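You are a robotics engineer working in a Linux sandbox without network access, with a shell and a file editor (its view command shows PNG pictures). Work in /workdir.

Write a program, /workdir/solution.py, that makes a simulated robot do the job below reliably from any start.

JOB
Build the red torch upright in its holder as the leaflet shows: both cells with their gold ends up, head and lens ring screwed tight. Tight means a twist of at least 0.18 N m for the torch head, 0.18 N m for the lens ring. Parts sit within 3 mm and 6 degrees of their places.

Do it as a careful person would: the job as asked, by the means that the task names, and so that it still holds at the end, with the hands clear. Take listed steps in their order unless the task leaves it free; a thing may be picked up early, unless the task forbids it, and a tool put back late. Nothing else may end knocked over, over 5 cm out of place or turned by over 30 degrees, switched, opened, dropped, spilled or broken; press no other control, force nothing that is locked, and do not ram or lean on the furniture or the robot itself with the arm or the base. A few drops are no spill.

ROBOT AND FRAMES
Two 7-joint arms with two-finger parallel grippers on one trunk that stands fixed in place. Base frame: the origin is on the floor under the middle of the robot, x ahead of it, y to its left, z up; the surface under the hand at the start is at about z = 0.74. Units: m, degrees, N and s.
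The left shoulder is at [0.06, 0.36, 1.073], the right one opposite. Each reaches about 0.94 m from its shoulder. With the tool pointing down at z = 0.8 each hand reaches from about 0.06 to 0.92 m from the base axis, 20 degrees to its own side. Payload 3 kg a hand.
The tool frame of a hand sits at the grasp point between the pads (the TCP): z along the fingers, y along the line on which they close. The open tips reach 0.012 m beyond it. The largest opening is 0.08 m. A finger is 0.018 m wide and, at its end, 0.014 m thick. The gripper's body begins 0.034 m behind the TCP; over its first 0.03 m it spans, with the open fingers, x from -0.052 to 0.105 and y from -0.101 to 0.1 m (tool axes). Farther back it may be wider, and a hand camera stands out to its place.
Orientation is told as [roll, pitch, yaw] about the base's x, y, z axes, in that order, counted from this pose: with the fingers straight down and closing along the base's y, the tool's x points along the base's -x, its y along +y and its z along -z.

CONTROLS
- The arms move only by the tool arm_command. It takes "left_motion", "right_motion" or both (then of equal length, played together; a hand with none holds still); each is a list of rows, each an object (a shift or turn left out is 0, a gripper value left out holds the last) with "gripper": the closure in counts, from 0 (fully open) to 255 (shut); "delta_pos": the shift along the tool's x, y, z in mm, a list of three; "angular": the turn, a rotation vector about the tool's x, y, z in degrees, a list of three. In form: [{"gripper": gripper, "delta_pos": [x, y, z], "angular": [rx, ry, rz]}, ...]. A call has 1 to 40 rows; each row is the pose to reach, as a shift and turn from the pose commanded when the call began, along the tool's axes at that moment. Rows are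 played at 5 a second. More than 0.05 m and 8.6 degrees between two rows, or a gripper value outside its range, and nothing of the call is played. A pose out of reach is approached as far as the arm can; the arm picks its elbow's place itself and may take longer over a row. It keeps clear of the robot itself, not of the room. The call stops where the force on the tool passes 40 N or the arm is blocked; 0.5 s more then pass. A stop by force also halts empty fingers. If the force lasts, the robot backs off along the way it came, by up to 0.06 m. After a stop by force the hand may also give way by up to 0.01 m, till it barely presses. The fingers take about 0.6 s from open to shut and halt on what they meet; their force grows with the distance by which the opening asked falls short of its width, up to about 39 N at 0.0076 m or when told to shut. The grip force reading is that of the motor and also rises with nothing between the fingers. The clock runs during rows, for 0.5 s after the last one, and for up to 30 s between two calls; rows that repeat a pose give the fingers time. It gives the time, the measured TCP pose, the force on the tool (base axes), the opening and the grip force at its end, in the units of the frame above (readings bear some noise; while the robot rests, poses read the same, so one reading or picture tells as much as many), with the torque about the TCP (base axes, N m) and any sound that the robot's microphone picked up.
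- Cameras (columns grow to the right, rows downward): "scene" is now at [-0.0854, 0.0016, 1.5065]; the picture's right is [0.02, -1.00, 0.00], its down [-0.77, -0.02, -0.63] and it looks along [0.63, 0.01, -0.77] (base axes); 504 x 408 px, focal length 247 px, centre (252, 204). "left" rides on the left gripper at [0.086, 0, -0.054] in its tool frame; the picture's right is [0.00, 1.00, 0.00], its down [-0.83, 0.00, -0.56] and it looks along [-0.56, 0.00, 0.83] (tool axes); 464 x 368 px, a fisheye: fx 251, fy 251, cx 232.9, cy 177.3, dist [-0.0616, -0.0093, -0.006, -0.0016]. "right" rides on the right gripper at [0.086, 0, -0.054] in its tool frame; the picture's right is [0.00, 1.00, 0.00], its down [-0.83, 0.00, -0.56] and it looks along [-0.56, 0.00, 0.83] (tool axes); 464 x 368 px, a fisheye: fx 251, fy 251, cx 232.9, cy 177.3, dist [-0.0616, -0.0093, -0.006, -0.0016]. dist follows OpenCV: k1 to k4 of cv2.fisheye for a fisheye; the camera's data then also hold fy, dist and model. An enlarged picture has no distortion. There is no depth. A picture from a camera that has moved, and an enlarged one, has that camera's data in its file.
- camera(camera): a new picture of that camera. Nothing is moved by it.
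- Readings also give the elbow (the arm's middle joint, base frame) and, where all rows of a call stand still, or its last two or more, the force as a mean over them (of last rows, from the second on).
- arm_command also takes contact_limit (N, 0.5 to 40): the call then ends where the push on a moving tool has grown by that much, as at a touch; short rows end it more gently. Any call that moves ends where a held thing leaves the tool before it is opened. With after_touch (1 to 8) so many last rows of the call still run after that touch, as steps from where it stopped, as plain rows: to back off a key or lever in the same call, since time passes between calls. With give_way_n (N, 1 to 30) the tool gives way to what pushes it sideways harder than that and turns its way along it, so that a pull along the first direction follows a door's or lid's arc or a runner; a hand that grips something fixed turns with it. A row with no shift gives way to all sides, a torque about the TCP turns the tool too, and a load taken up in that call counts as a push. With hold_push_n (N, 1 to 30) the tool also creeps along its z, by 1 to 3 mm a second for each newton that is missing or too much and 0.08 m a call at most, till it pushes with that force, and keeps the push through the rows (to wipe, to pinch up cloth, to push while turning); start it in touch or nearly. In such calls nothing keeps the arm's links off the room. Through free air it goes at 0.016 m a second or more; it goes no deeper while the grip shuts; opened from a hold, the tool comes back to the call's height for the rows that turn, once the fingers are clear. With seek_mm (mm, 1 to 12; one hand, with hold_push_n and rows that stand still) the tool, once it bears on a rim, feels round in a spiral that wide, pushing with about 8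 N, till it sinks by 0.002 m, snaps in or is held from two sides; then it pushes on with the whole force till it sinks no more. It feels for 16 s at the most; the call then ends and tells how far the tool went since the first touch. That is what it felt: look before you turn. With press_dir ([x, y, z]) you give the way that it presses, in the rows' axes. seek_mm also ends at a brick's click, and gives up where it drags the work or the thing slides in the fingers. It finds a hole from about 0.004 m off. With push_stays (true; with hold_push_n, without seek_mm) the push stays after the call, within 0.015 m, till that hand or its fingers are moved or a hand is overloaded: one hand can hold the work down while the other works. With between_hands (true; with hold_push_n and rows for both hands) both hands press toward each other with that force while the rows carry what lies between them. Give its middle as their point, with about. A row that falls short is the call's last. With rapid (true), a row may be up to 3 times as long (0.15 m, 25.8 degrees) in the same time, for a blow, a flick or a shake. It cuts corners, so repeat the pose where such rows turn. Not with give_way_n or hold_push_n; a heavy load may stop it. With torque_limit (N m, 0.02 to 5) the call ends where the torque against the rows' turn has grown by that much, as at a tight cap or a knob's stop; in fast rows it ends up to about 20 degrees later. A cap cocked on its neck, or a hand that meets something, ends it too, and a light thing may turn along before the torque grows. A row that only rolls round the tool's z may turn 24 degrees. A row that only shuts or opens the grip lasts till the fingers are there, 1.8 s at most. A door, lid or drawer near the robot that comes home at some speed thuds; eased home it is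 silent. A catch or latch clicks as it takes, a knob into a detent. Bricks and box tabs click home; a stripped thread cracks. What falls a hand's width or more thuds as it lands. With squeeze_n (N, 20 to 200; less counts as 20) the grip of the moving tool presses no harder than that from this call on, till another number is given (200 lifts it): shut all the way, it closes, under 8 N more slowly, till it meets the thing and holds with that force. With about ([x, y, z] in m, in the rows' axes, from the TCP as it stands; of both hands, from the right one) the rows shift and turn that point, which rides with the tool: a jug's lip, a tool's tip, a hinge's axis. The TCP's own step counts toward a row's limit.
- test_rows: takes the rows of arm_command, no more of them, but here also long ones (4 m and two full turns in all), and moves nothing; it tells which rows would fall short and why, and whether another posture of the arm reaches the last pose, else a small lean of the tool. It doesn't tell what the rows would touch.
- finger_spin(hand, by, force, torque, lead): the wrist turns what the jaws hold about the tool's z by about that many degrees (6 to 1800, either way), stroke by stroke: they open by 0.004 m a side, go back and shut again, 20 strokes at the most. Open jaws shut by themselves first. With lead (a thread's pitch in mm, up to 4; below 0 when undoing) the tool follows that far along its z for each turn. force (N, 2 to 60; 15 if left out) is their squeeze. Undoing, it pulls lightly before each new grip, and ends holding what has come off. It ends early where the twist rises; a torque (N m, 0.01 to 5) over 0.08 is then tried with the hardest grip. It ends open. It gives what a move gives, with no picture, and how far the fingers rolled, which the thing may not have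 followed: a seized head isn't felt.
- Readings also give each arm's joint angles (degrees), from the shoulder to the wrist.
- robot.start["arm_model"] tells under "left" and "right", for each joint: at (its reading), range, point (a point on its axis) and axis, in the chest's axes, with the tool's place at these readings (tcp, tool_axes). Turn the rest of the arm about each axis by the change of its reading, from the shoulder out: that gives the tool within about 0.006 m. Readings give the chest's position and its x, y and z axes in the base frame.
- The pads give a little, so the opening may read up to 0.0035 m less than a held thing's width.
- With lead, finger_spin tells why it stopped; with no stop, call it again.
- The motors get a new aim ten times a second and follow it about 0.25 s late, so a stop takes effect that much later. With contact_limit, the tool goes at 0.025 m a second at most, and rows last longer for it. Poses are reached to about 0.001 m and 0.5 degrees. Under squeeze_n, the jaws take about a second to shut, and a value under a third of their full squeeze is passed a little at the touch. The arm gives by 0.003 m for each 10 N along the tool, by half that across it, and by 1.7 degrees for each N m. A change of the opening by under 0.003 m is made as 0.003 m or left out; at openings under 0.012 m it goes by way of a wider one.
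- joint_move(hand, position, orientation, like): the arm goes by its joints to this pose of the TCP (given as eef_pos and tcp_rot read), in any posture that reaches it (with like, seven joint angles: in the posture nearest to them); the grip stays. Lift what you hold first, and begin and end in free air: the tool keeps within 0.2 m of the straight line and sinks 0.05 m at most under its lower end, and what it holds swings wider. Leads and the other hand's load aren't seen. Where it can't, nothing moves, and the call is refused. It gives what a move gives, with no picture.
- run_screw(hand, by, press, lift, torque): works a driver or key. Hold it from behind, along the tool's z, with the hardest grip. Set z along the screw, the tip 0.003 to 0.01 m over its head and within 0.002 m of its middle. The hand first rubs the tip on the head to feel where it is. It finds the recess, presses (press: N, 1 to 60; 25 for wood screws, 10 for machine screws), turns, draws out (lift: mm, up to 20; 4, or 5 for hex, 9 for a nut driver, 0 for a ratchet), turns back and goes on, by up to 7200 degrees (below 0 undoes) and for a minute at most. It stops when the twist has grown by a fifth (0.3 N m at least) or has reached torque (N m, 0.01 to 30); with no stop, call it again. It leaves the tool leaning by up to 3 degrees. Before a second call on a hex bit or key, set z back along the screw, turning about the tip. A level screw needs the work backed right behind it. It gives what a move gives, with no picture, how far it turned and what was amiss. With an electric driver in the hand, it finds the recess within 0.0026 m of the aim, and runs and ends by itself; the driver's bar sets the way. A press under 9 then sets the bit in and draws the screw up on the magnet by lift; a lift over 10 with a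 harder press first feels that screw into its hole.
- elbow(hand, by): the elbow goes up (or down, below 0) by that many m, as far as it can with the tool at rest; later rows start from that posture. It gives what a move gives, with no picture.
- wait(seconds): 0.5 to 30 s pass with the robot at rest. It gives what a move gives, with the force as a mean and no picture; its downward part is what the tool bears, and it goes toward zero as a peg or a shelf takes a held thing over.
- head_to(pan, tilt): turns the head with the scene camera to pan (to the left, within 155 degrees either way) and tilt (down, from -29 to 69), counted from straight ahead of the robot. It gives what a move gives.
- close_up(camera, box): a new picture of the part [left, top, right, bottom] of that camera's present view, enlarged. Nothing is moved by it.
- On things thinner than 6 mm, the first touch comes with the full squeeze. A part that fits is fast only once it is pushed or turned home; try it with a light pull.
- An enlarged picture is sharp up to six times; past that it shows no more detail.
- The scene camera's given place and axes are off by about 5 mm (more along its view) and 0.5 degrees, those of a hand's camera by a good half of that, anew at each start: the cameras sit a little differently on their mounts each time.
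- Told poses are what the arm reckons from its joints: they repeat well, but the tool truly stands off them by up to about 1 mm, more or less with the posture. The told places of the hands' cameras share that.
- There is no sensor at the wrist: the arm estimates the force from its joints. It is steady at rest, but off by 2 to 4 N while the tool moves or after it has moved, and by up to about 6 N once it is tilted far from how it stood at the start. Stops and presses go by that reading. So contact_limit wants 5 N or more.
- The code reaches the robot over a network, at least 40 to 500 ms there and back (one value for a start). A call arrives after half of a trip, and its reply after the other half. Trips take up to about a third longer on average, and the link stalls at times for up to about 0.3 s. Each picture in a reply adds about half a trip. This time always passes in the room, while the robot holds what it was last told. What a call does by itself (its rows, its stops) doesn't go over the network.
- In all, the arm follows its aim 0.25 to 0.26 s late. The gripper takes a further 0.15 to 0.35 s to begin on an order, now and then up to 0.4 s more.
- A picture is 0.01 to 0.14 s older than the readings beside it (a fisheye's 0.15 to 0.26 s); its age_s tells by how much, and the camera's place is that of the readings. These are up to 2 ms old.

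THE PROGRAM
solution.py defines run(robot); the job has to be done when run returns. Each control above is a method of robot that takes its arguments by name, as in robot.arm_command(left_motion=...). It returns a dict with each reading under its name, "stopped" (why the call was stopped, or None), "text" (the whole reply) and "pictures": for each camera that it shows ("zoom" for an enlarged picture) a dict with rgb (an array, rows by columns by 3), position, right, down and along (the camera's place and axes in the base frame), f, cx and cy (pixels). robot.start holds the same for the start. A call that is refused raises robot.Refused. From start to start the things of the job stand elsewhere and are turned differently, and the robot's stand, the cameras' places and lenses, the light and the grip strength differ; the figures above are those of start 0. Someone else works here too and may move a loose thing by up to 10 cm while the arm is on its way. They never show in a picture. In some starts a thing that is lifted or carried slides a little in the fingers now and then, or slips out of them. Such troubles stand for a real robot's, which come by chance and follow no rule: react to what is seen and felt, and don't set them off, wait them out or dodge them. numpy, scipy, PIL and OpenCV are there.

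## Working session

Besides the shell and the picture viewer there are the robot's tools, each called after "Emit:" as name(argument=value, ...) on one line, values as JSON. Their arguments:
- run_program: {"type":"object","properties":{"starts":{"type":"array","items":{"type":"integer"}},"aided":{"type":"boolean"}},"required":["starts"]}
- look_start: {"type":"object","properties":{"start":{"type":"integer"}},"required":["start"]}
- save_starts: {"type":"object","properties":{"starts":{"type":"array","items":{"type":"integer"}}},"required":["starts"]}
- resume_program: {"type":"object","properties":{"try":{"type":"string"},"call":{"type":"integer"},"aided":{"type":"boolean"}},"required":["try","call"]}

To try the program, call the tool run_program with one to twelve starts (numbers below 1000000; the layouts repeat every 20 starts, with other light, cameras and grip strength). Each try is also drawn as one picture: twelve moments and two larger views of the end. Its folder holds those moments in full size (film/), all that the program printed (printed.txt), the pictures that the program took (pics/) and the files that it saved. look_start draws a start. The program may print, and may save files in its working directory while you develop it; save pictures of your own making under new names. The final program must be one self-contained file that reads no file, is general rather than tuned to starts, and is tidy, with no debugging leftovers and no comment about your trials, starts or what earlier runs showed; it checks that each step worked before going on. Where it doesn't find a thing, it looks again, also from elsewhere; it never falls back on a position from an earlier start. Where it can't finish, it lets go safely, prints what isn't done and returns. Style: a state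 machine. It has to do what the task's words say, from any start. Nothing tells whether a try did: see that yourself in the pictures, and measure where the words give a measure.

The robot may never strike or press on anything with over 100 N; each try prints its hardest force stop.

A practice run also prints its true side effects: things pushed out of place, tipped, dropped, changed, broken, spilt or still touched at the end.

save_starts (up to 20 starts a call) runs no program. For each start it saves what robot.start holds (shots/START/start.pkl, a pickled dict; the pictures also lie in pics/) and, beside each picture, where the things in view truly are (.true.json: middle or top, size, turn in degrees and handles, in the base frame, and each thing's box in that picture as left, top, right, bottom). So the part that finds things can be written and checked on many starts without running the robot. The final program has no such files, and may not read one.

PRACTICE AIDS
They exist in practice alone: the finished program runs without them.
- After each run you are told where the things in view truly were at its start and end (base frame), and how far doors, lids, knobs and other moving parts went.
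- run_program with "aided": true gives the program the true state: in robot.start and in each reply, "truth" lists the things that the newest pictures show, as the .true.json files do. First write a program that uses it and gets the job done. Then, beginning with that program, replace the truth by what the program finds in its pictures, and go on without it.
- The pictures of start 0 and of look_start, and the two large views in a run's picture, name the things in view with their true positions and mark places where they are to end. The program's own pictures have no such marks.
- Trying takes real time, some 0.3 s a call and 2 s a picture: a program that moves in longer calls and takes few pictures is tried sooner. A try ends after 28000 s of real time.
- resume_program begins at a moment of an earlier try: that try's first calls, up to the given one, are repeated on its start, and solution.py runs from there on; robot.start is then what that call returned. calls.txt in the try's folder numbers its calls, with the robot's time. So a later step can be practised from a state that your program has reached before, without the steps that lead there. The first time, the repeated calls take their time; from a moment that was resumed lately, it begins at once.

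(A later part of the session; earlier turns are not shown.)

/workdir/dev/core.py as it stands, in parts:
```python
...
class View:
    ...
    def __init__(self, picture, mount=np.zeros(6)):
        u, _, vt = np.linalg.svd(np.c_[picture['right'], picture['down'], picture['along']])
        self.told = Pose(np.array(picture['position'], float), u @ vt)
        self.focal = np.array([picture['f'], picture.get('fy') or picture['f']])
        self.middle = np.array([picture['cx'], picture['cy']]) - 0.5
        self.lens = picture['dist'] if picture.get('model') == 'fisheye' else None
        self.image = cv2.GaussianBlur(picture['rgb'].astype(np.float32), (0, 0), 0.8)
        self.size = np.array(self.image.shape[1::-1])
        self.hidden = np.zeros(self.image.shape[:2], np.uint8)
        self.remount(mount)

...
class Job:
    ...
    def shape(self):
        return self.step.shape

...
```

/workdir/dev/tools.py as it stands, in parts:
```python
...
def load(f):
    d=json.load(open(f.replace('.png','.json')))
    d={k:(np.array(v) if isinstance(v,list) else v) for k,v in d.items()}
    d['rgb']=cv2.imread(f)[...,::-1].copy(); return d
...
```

```bash
cd /workdir && ls runs/035_start86 runs/035_start86/film && ls runs/035_start86/pics | wc -l && sed -n 1,6p runs/035_start86/calls.txt | cut -c1-300 && grep -n "finger_spin" runs/035_start86/calls.txt | cut -c1-400
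```

```text
runs/035_start86:
calls.txt
film
film.png
pics
printed.txt
solution.py

runs/035_start86/film:
00_0s.png
01_36s.png
02_59s.png
03_86s.png
04_116s.png
05_154s.png
06_184s.png
07_232s.png
08_293s.png
09_365s.png
10_488s.png
11_639s.png
172
1 3.9 s arm_command
2 4.0 s camera
3 4.2 s camera
4 7.3 s close_up
5 25.6 s close_up
6 25.9 s close_up
218:218 458.9 s finger_spin
219:219 487.7 s finger_spin
252:252 607.5 s finger_spin
253:253 633.0 s finger_spin
```

View /workdir/runs/035_start86/film.png

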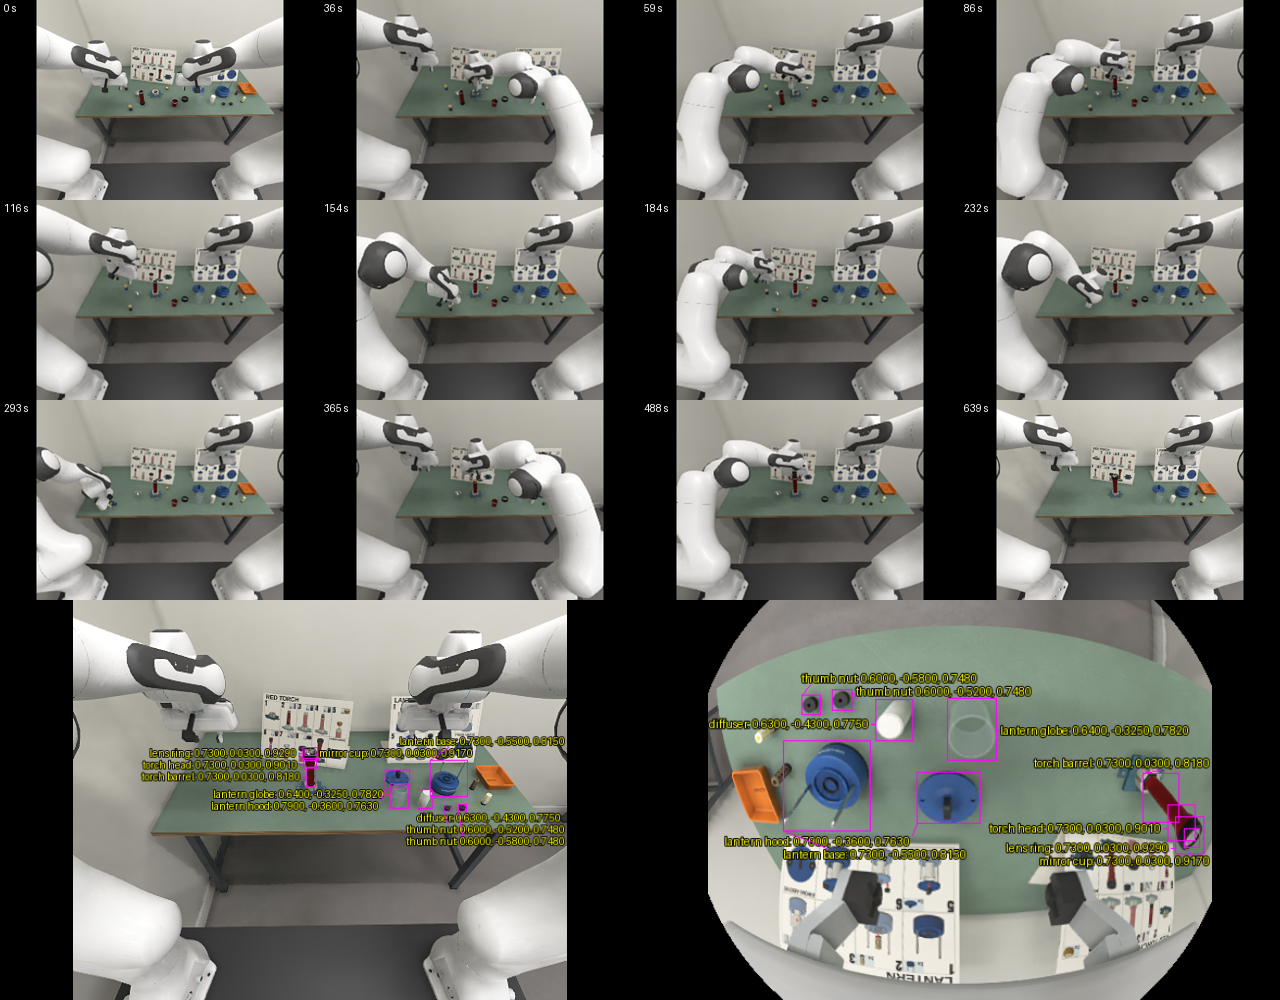

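```bash
cd /workdir && ls runs/035_start76/pics | head -8 && cat runs/035_start76/pics/$(ls runs/035_start76/pics | grep zoom | grep json | tail -1) | head -c 700; echo; cat > dev/sheet.py <<'EOF'
import sys, glob, json, numpy as np, cv2
run=sys.argv[1]
H=dict(a.split('=') for a in sys.argv[2:])
rows=[]
for s,xy in H.items():
    xy=np.array(eval(xy)); tiles=[]
    for f in sorted(glob.glob(f'runs/{run}_start{s}/pics/*zoom*.json')):
        d=json.load(open(f)); p=np.array(d['position']); a=np.array(d['along'])
        t=np.dot(xy-p[:2],a[:2])/np.dot(a[:2],a[:2]); q=p+t*a
        if np.linalg.norm(q[:2]-xy)<0.006 and any(abs(q[2]-z)<0.006 for z in (0.881,0.894,0.922,0.930,0.933)):
            im=cv2.imread(f[:-5]+'.png')
            fov=im.shape[1]/d['f']*t
            if fov>0.07:
                im=cv2.resize(im,(150,150),interpolation=cv2.INTER_AREA)
                cv2.putText(im,f"{s}:{f.split('/')[-1][:3]}",(2,12),0,0.42,(0,255,255),1); tiles.append(im)
    rows.append(tiles)
n=max(map(len,rows)); print([len(r) for r in rows])
for k in range(0,len(rows),6):
    cv2.imwrite(f'view/sheet{k//6}.png',np.vstack([np.hstack(r+[np.zeros((150,150,3),np.uint8)]*(n-len(r))) for r in rows[k:k+6]]))
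EOF
python3 dev/sheet.py 035 76=.68,.03 77=.73,-.07 78=.68,-.07 79=.58,-.02 80=.63,.03 81=.63,-.02 82=.53,.03 83=.63,-.02 84=.58,-.07 85=.58,-.02 86=.73,.03 87=.68,-.07
```

```text
000_left.json
000_left.png
000_right.json
000_right.png
000_scene.json
000_scene.png
002_left.json
002_left.png
{"position": [0.5972, 0.0057, 1.0383], "right": [-0.2683, 0.9634, 0.0012], "down": [0.8039, 0.2233, 0.5512], "along": [0.5307, 0.1488, -0.8344], "f": 719.9, "cx": 229.8, "cy": 167.8, "age_s": 0.228}
[4, 10, 3, 5, 4, 5, 5, 5, 4, 6, 6, 4]
```

View /workdir/view/sheet0.png

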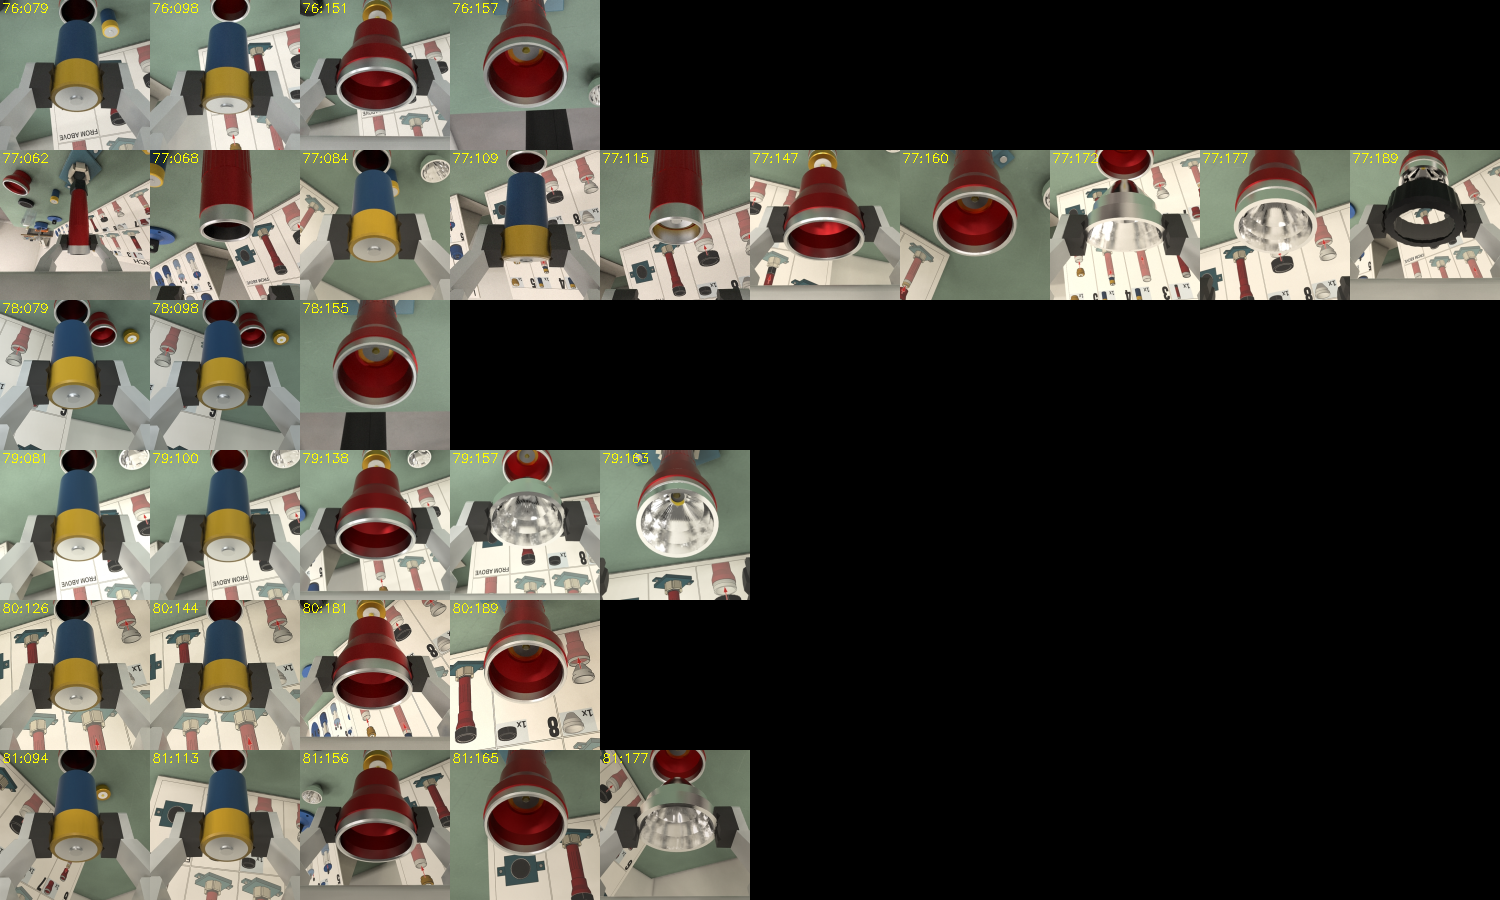

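View /workdir/view/sheet1.png

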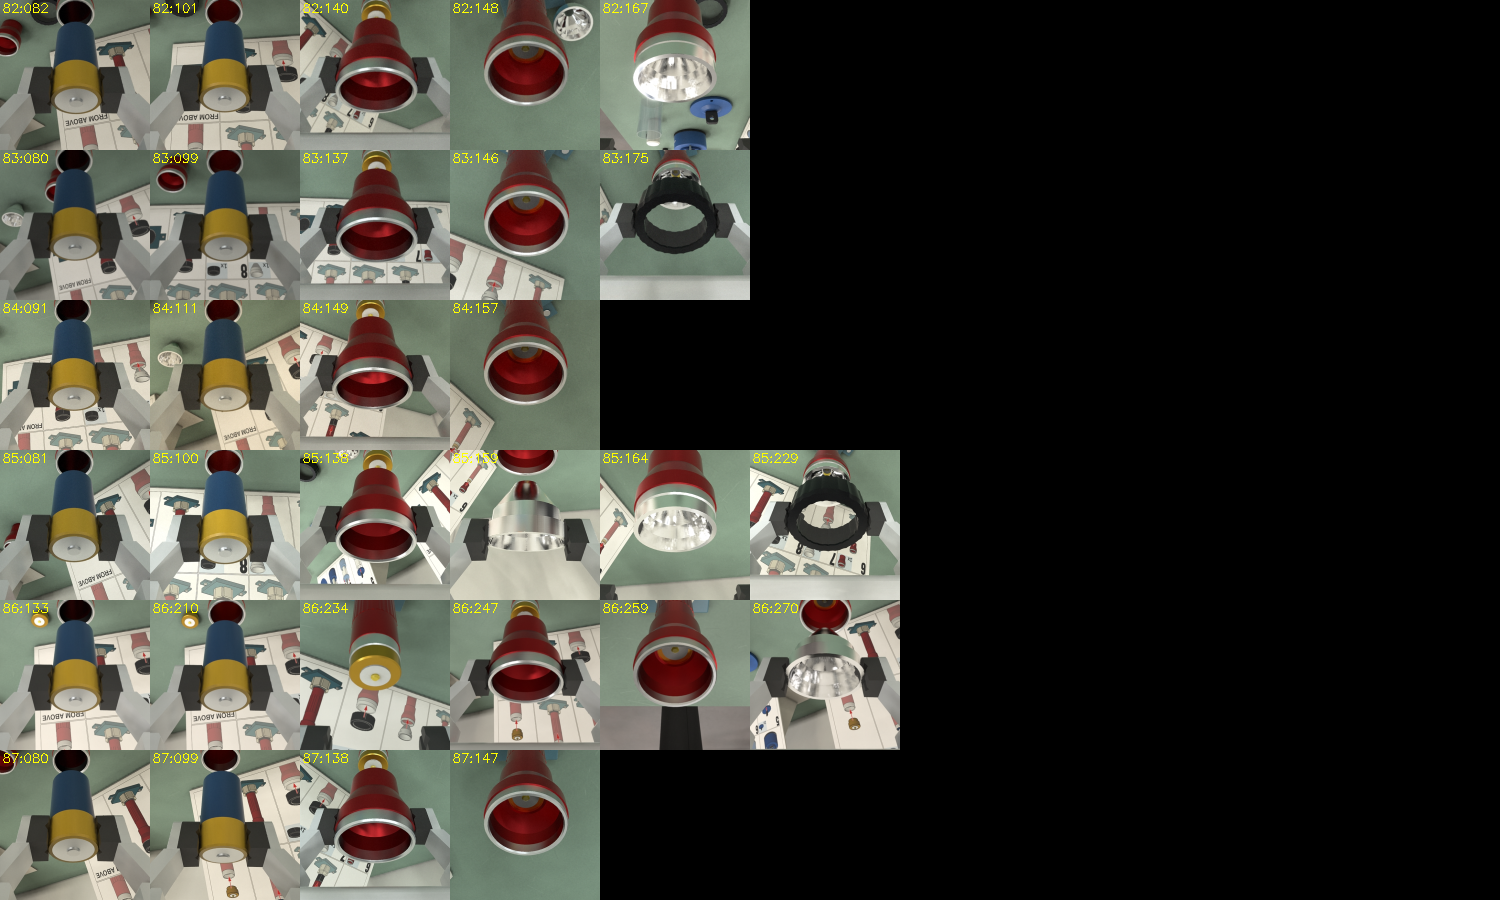

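```bash
cd /workdir && cat > dev/sheet2.py <<'EOF'
import sys, glob, numpy as np, cv2
run,s,lo,hi,out=sys.argv[1],sys.argv[2],int(sys.argv[3]),int(sys.argv[4]),sys.argv[5]
tiles=[]
for f in sorted(glob.glob(f'runs/{run}_start{s}/pics/*zoom*.png')):
    n=int(f.split('/')[-1][:3])
    if lo<=n<=hi:
        im=cv2.resize(cv2.imread(f),(110,100),interpolation=cv2.INTER_AREA)
        cv2.putText(im,f"{n}",(2,12),0,0.42,(0,255,255),1); tiles.append(im)
while len(tiles)%13: tiles.append(np.zeros((100,110,3),np.uint8))
cv2.imwrite(out,np.vstack([np.hstack(tiles[k:k+13]) for k in range(0,len(tiles),13)]))
EOF
for s in 76 80 81 85 86; do python3 dev/sheet2.py 035 $s 45 400 view/z$s.png; done
python3 - <<'EOF'
import cv2,numpy as np
g=np.full((8,1430,3),255,np.uint8)
cv2.imwrite('/workdir/view/zA.png',np.vstack([x for s in (76,80,81) for x in (cv2.imread(f'/workdir/view/z{s}.png'),g)]))
cv2.imwrite('/workdir/view/zB.png',np.vstack([x for s in (85,86) for x in (cv2.imread(f'/workdir/view/z{s}.png'),g)]))
EOF
for s in 76 77 78 79 80 81 82 83 84 85 86 87; do echo $s $(awk '{print $4}' runs/035_start$s/calls.txt | sort | uniq -c | tr '\n' ' '); done
```

```text
76 71 arm_command 11 camera 47 close_up 3 finger_spin 39 wait
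77 69 arm_command 9 camera 45 close_up 4 finger_spin 37 wait
78 68 arm_command 11 camera 45 close_up 3 finger_spin 38 wait
79 60 arm_command 9 camera 44 close_up 2 finger_spin 36 wait
80 74 arm_command 15 camera 53 close_up 4 finger_spin 44 wait
81 69 arm_command 11 camera 48 close_up 4 finger_spin 39 wait
82 62 arm_command 9 camera 46 close_up 3 finger_spin 36 wait
83 64 arm_command 9 camera 44 close_up 4 finger_spin 36 wait
84 65 arm_command 12 camera 46 close_up 3 finger_spin 37 wait
85 94 arm_command 13 camera 52 close_up 1 elbow 4 finger_spin 43 wait
86 115 arm_command 21 camera 62 close_up 1 elbow 4 finger_spin 54 wait
87 60 arm_command 9 camera 44 close_up 4 finger_spin 36 wait
```

View /workdir/view/zA.png

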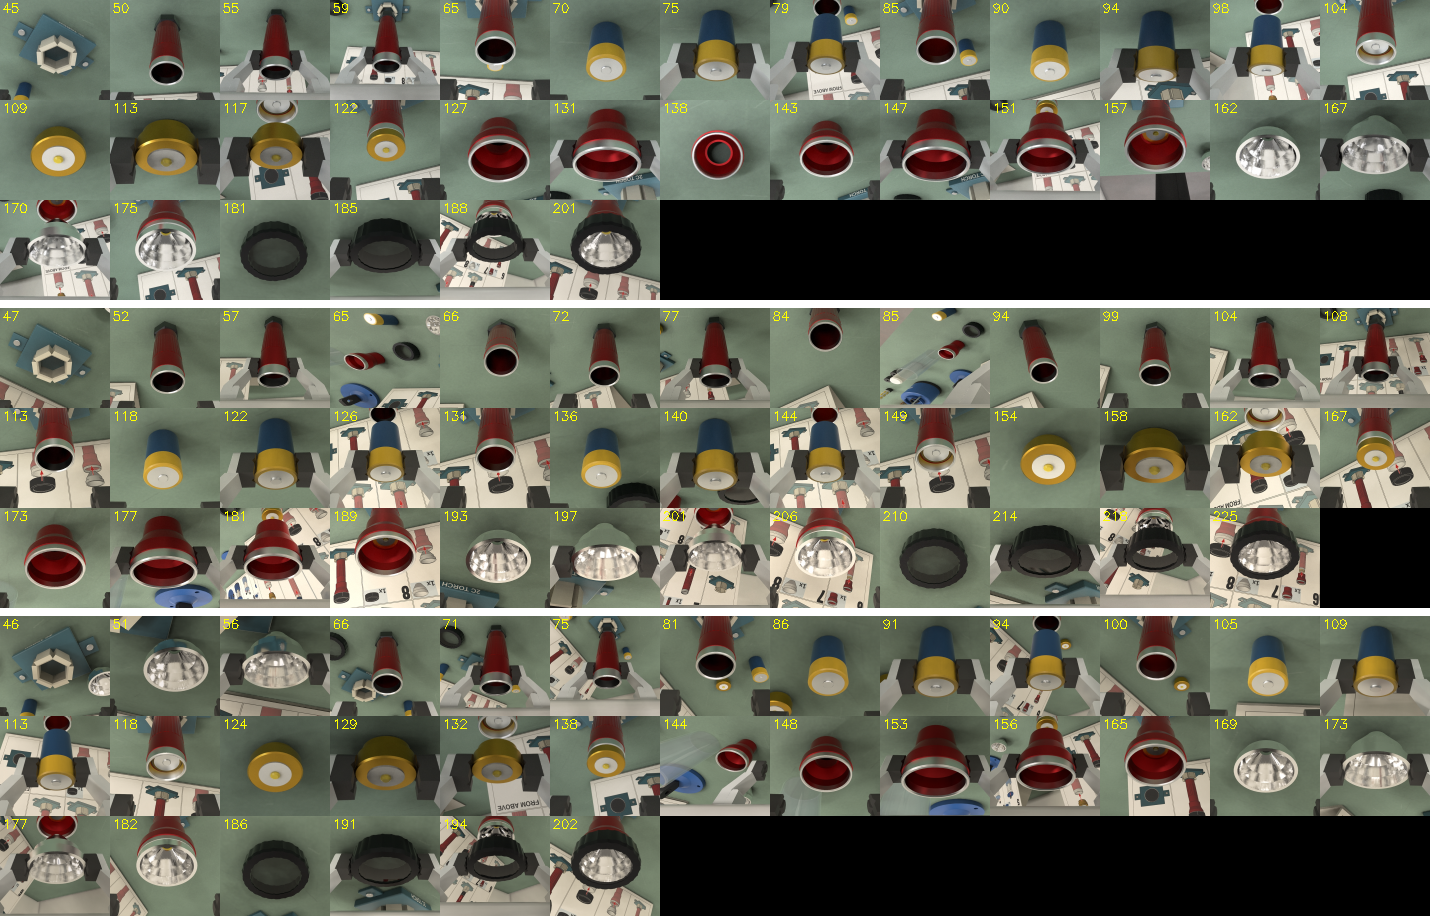

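View /workdir/view/zB.png

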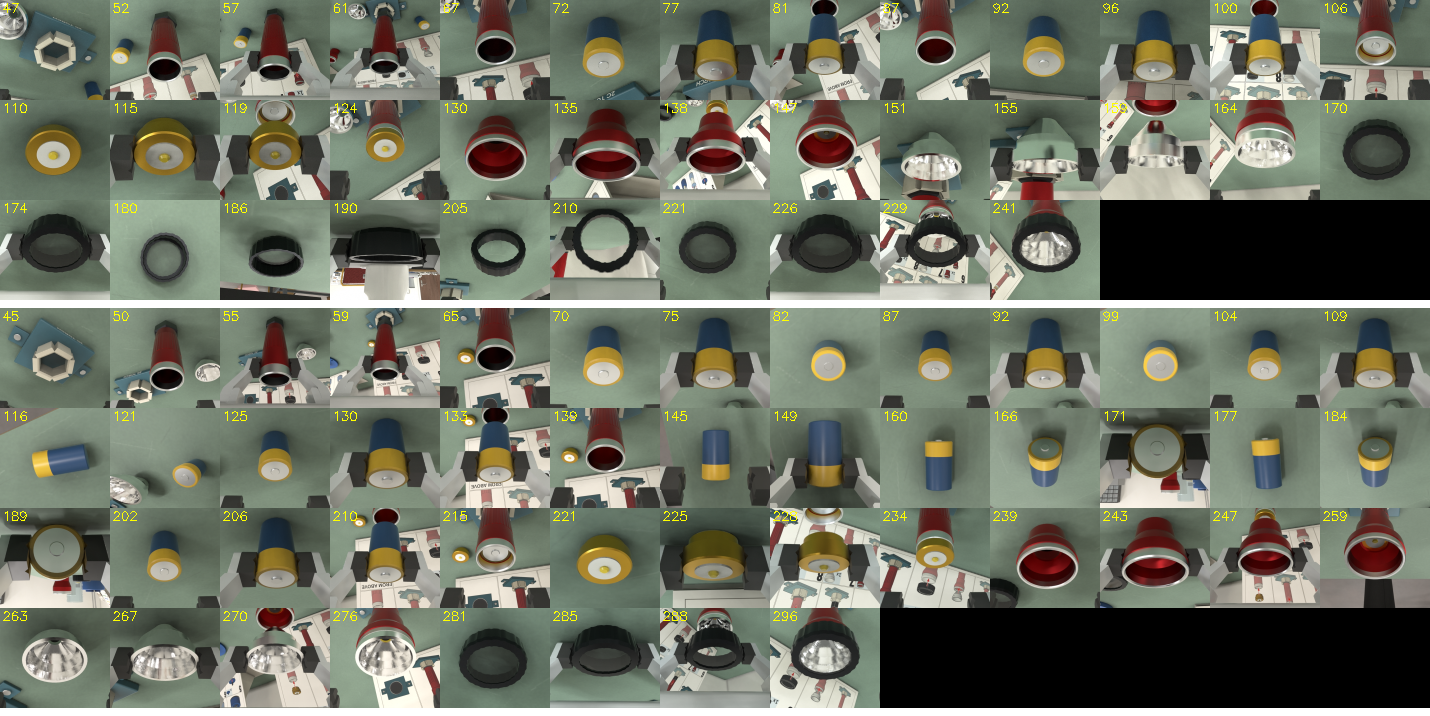

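```bash
cd /workdir && cmp solution.py runs/035_start86/solution.py && echo "same as tested"; grep -n -i -E "trial|start [0-9]|earlier run|debug|todo|truth|open\(|imread|imwrite|pickle|np\.load|sleep" solution.py; echo "--- comments:"; grep -n "#" solution.py | grep -v -- "-----" | sed 's/.*#//' | cut -c1-110; echo "--- torque:"; grep -n "TIGHT_TWIST" solution.py | cut -c1-140; cat runs/035_start*/printed.txt | sort | uniq -c
```

```text
same as tested
--- comments:
 Geometry
 The things of the job
 the height on it at which it is taken when it lies
 another such height, at its lower end
 how far out from its outline the table shows
 edges within this radius are too faint to be of use
 the grasp point's height on the part
 where it meets what has been built so far
 where it comes to rest
 how far screwing takes it on from there
 the height on the part from which it stays in sight
 Seeing
 The arms
 Keeping clear
 The job
 ahead, aside, tilt
 height, yaw
 mm, mm, degrees
 (arm, wide view) from the survey
 the parts that are known to be on the table
 how many steps are done
 the step whose part is in hand: the next one, unless a part is moved early
 where the hand is to take the part
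 the part in the tool's frame
 the same as the camera last saw it, with the usual share of fitting edges
 the hand felt the step go through
 its corners resemble a cell
--- torque:
357:TIGHT_TWIST = 0.3
1649:            arm.reply = self.robot.finger_spin(hand=arm.hand, by=1300, torque=TIGHT_TWIST, lead=PITCH_MM)
     12 The torch is built.
```

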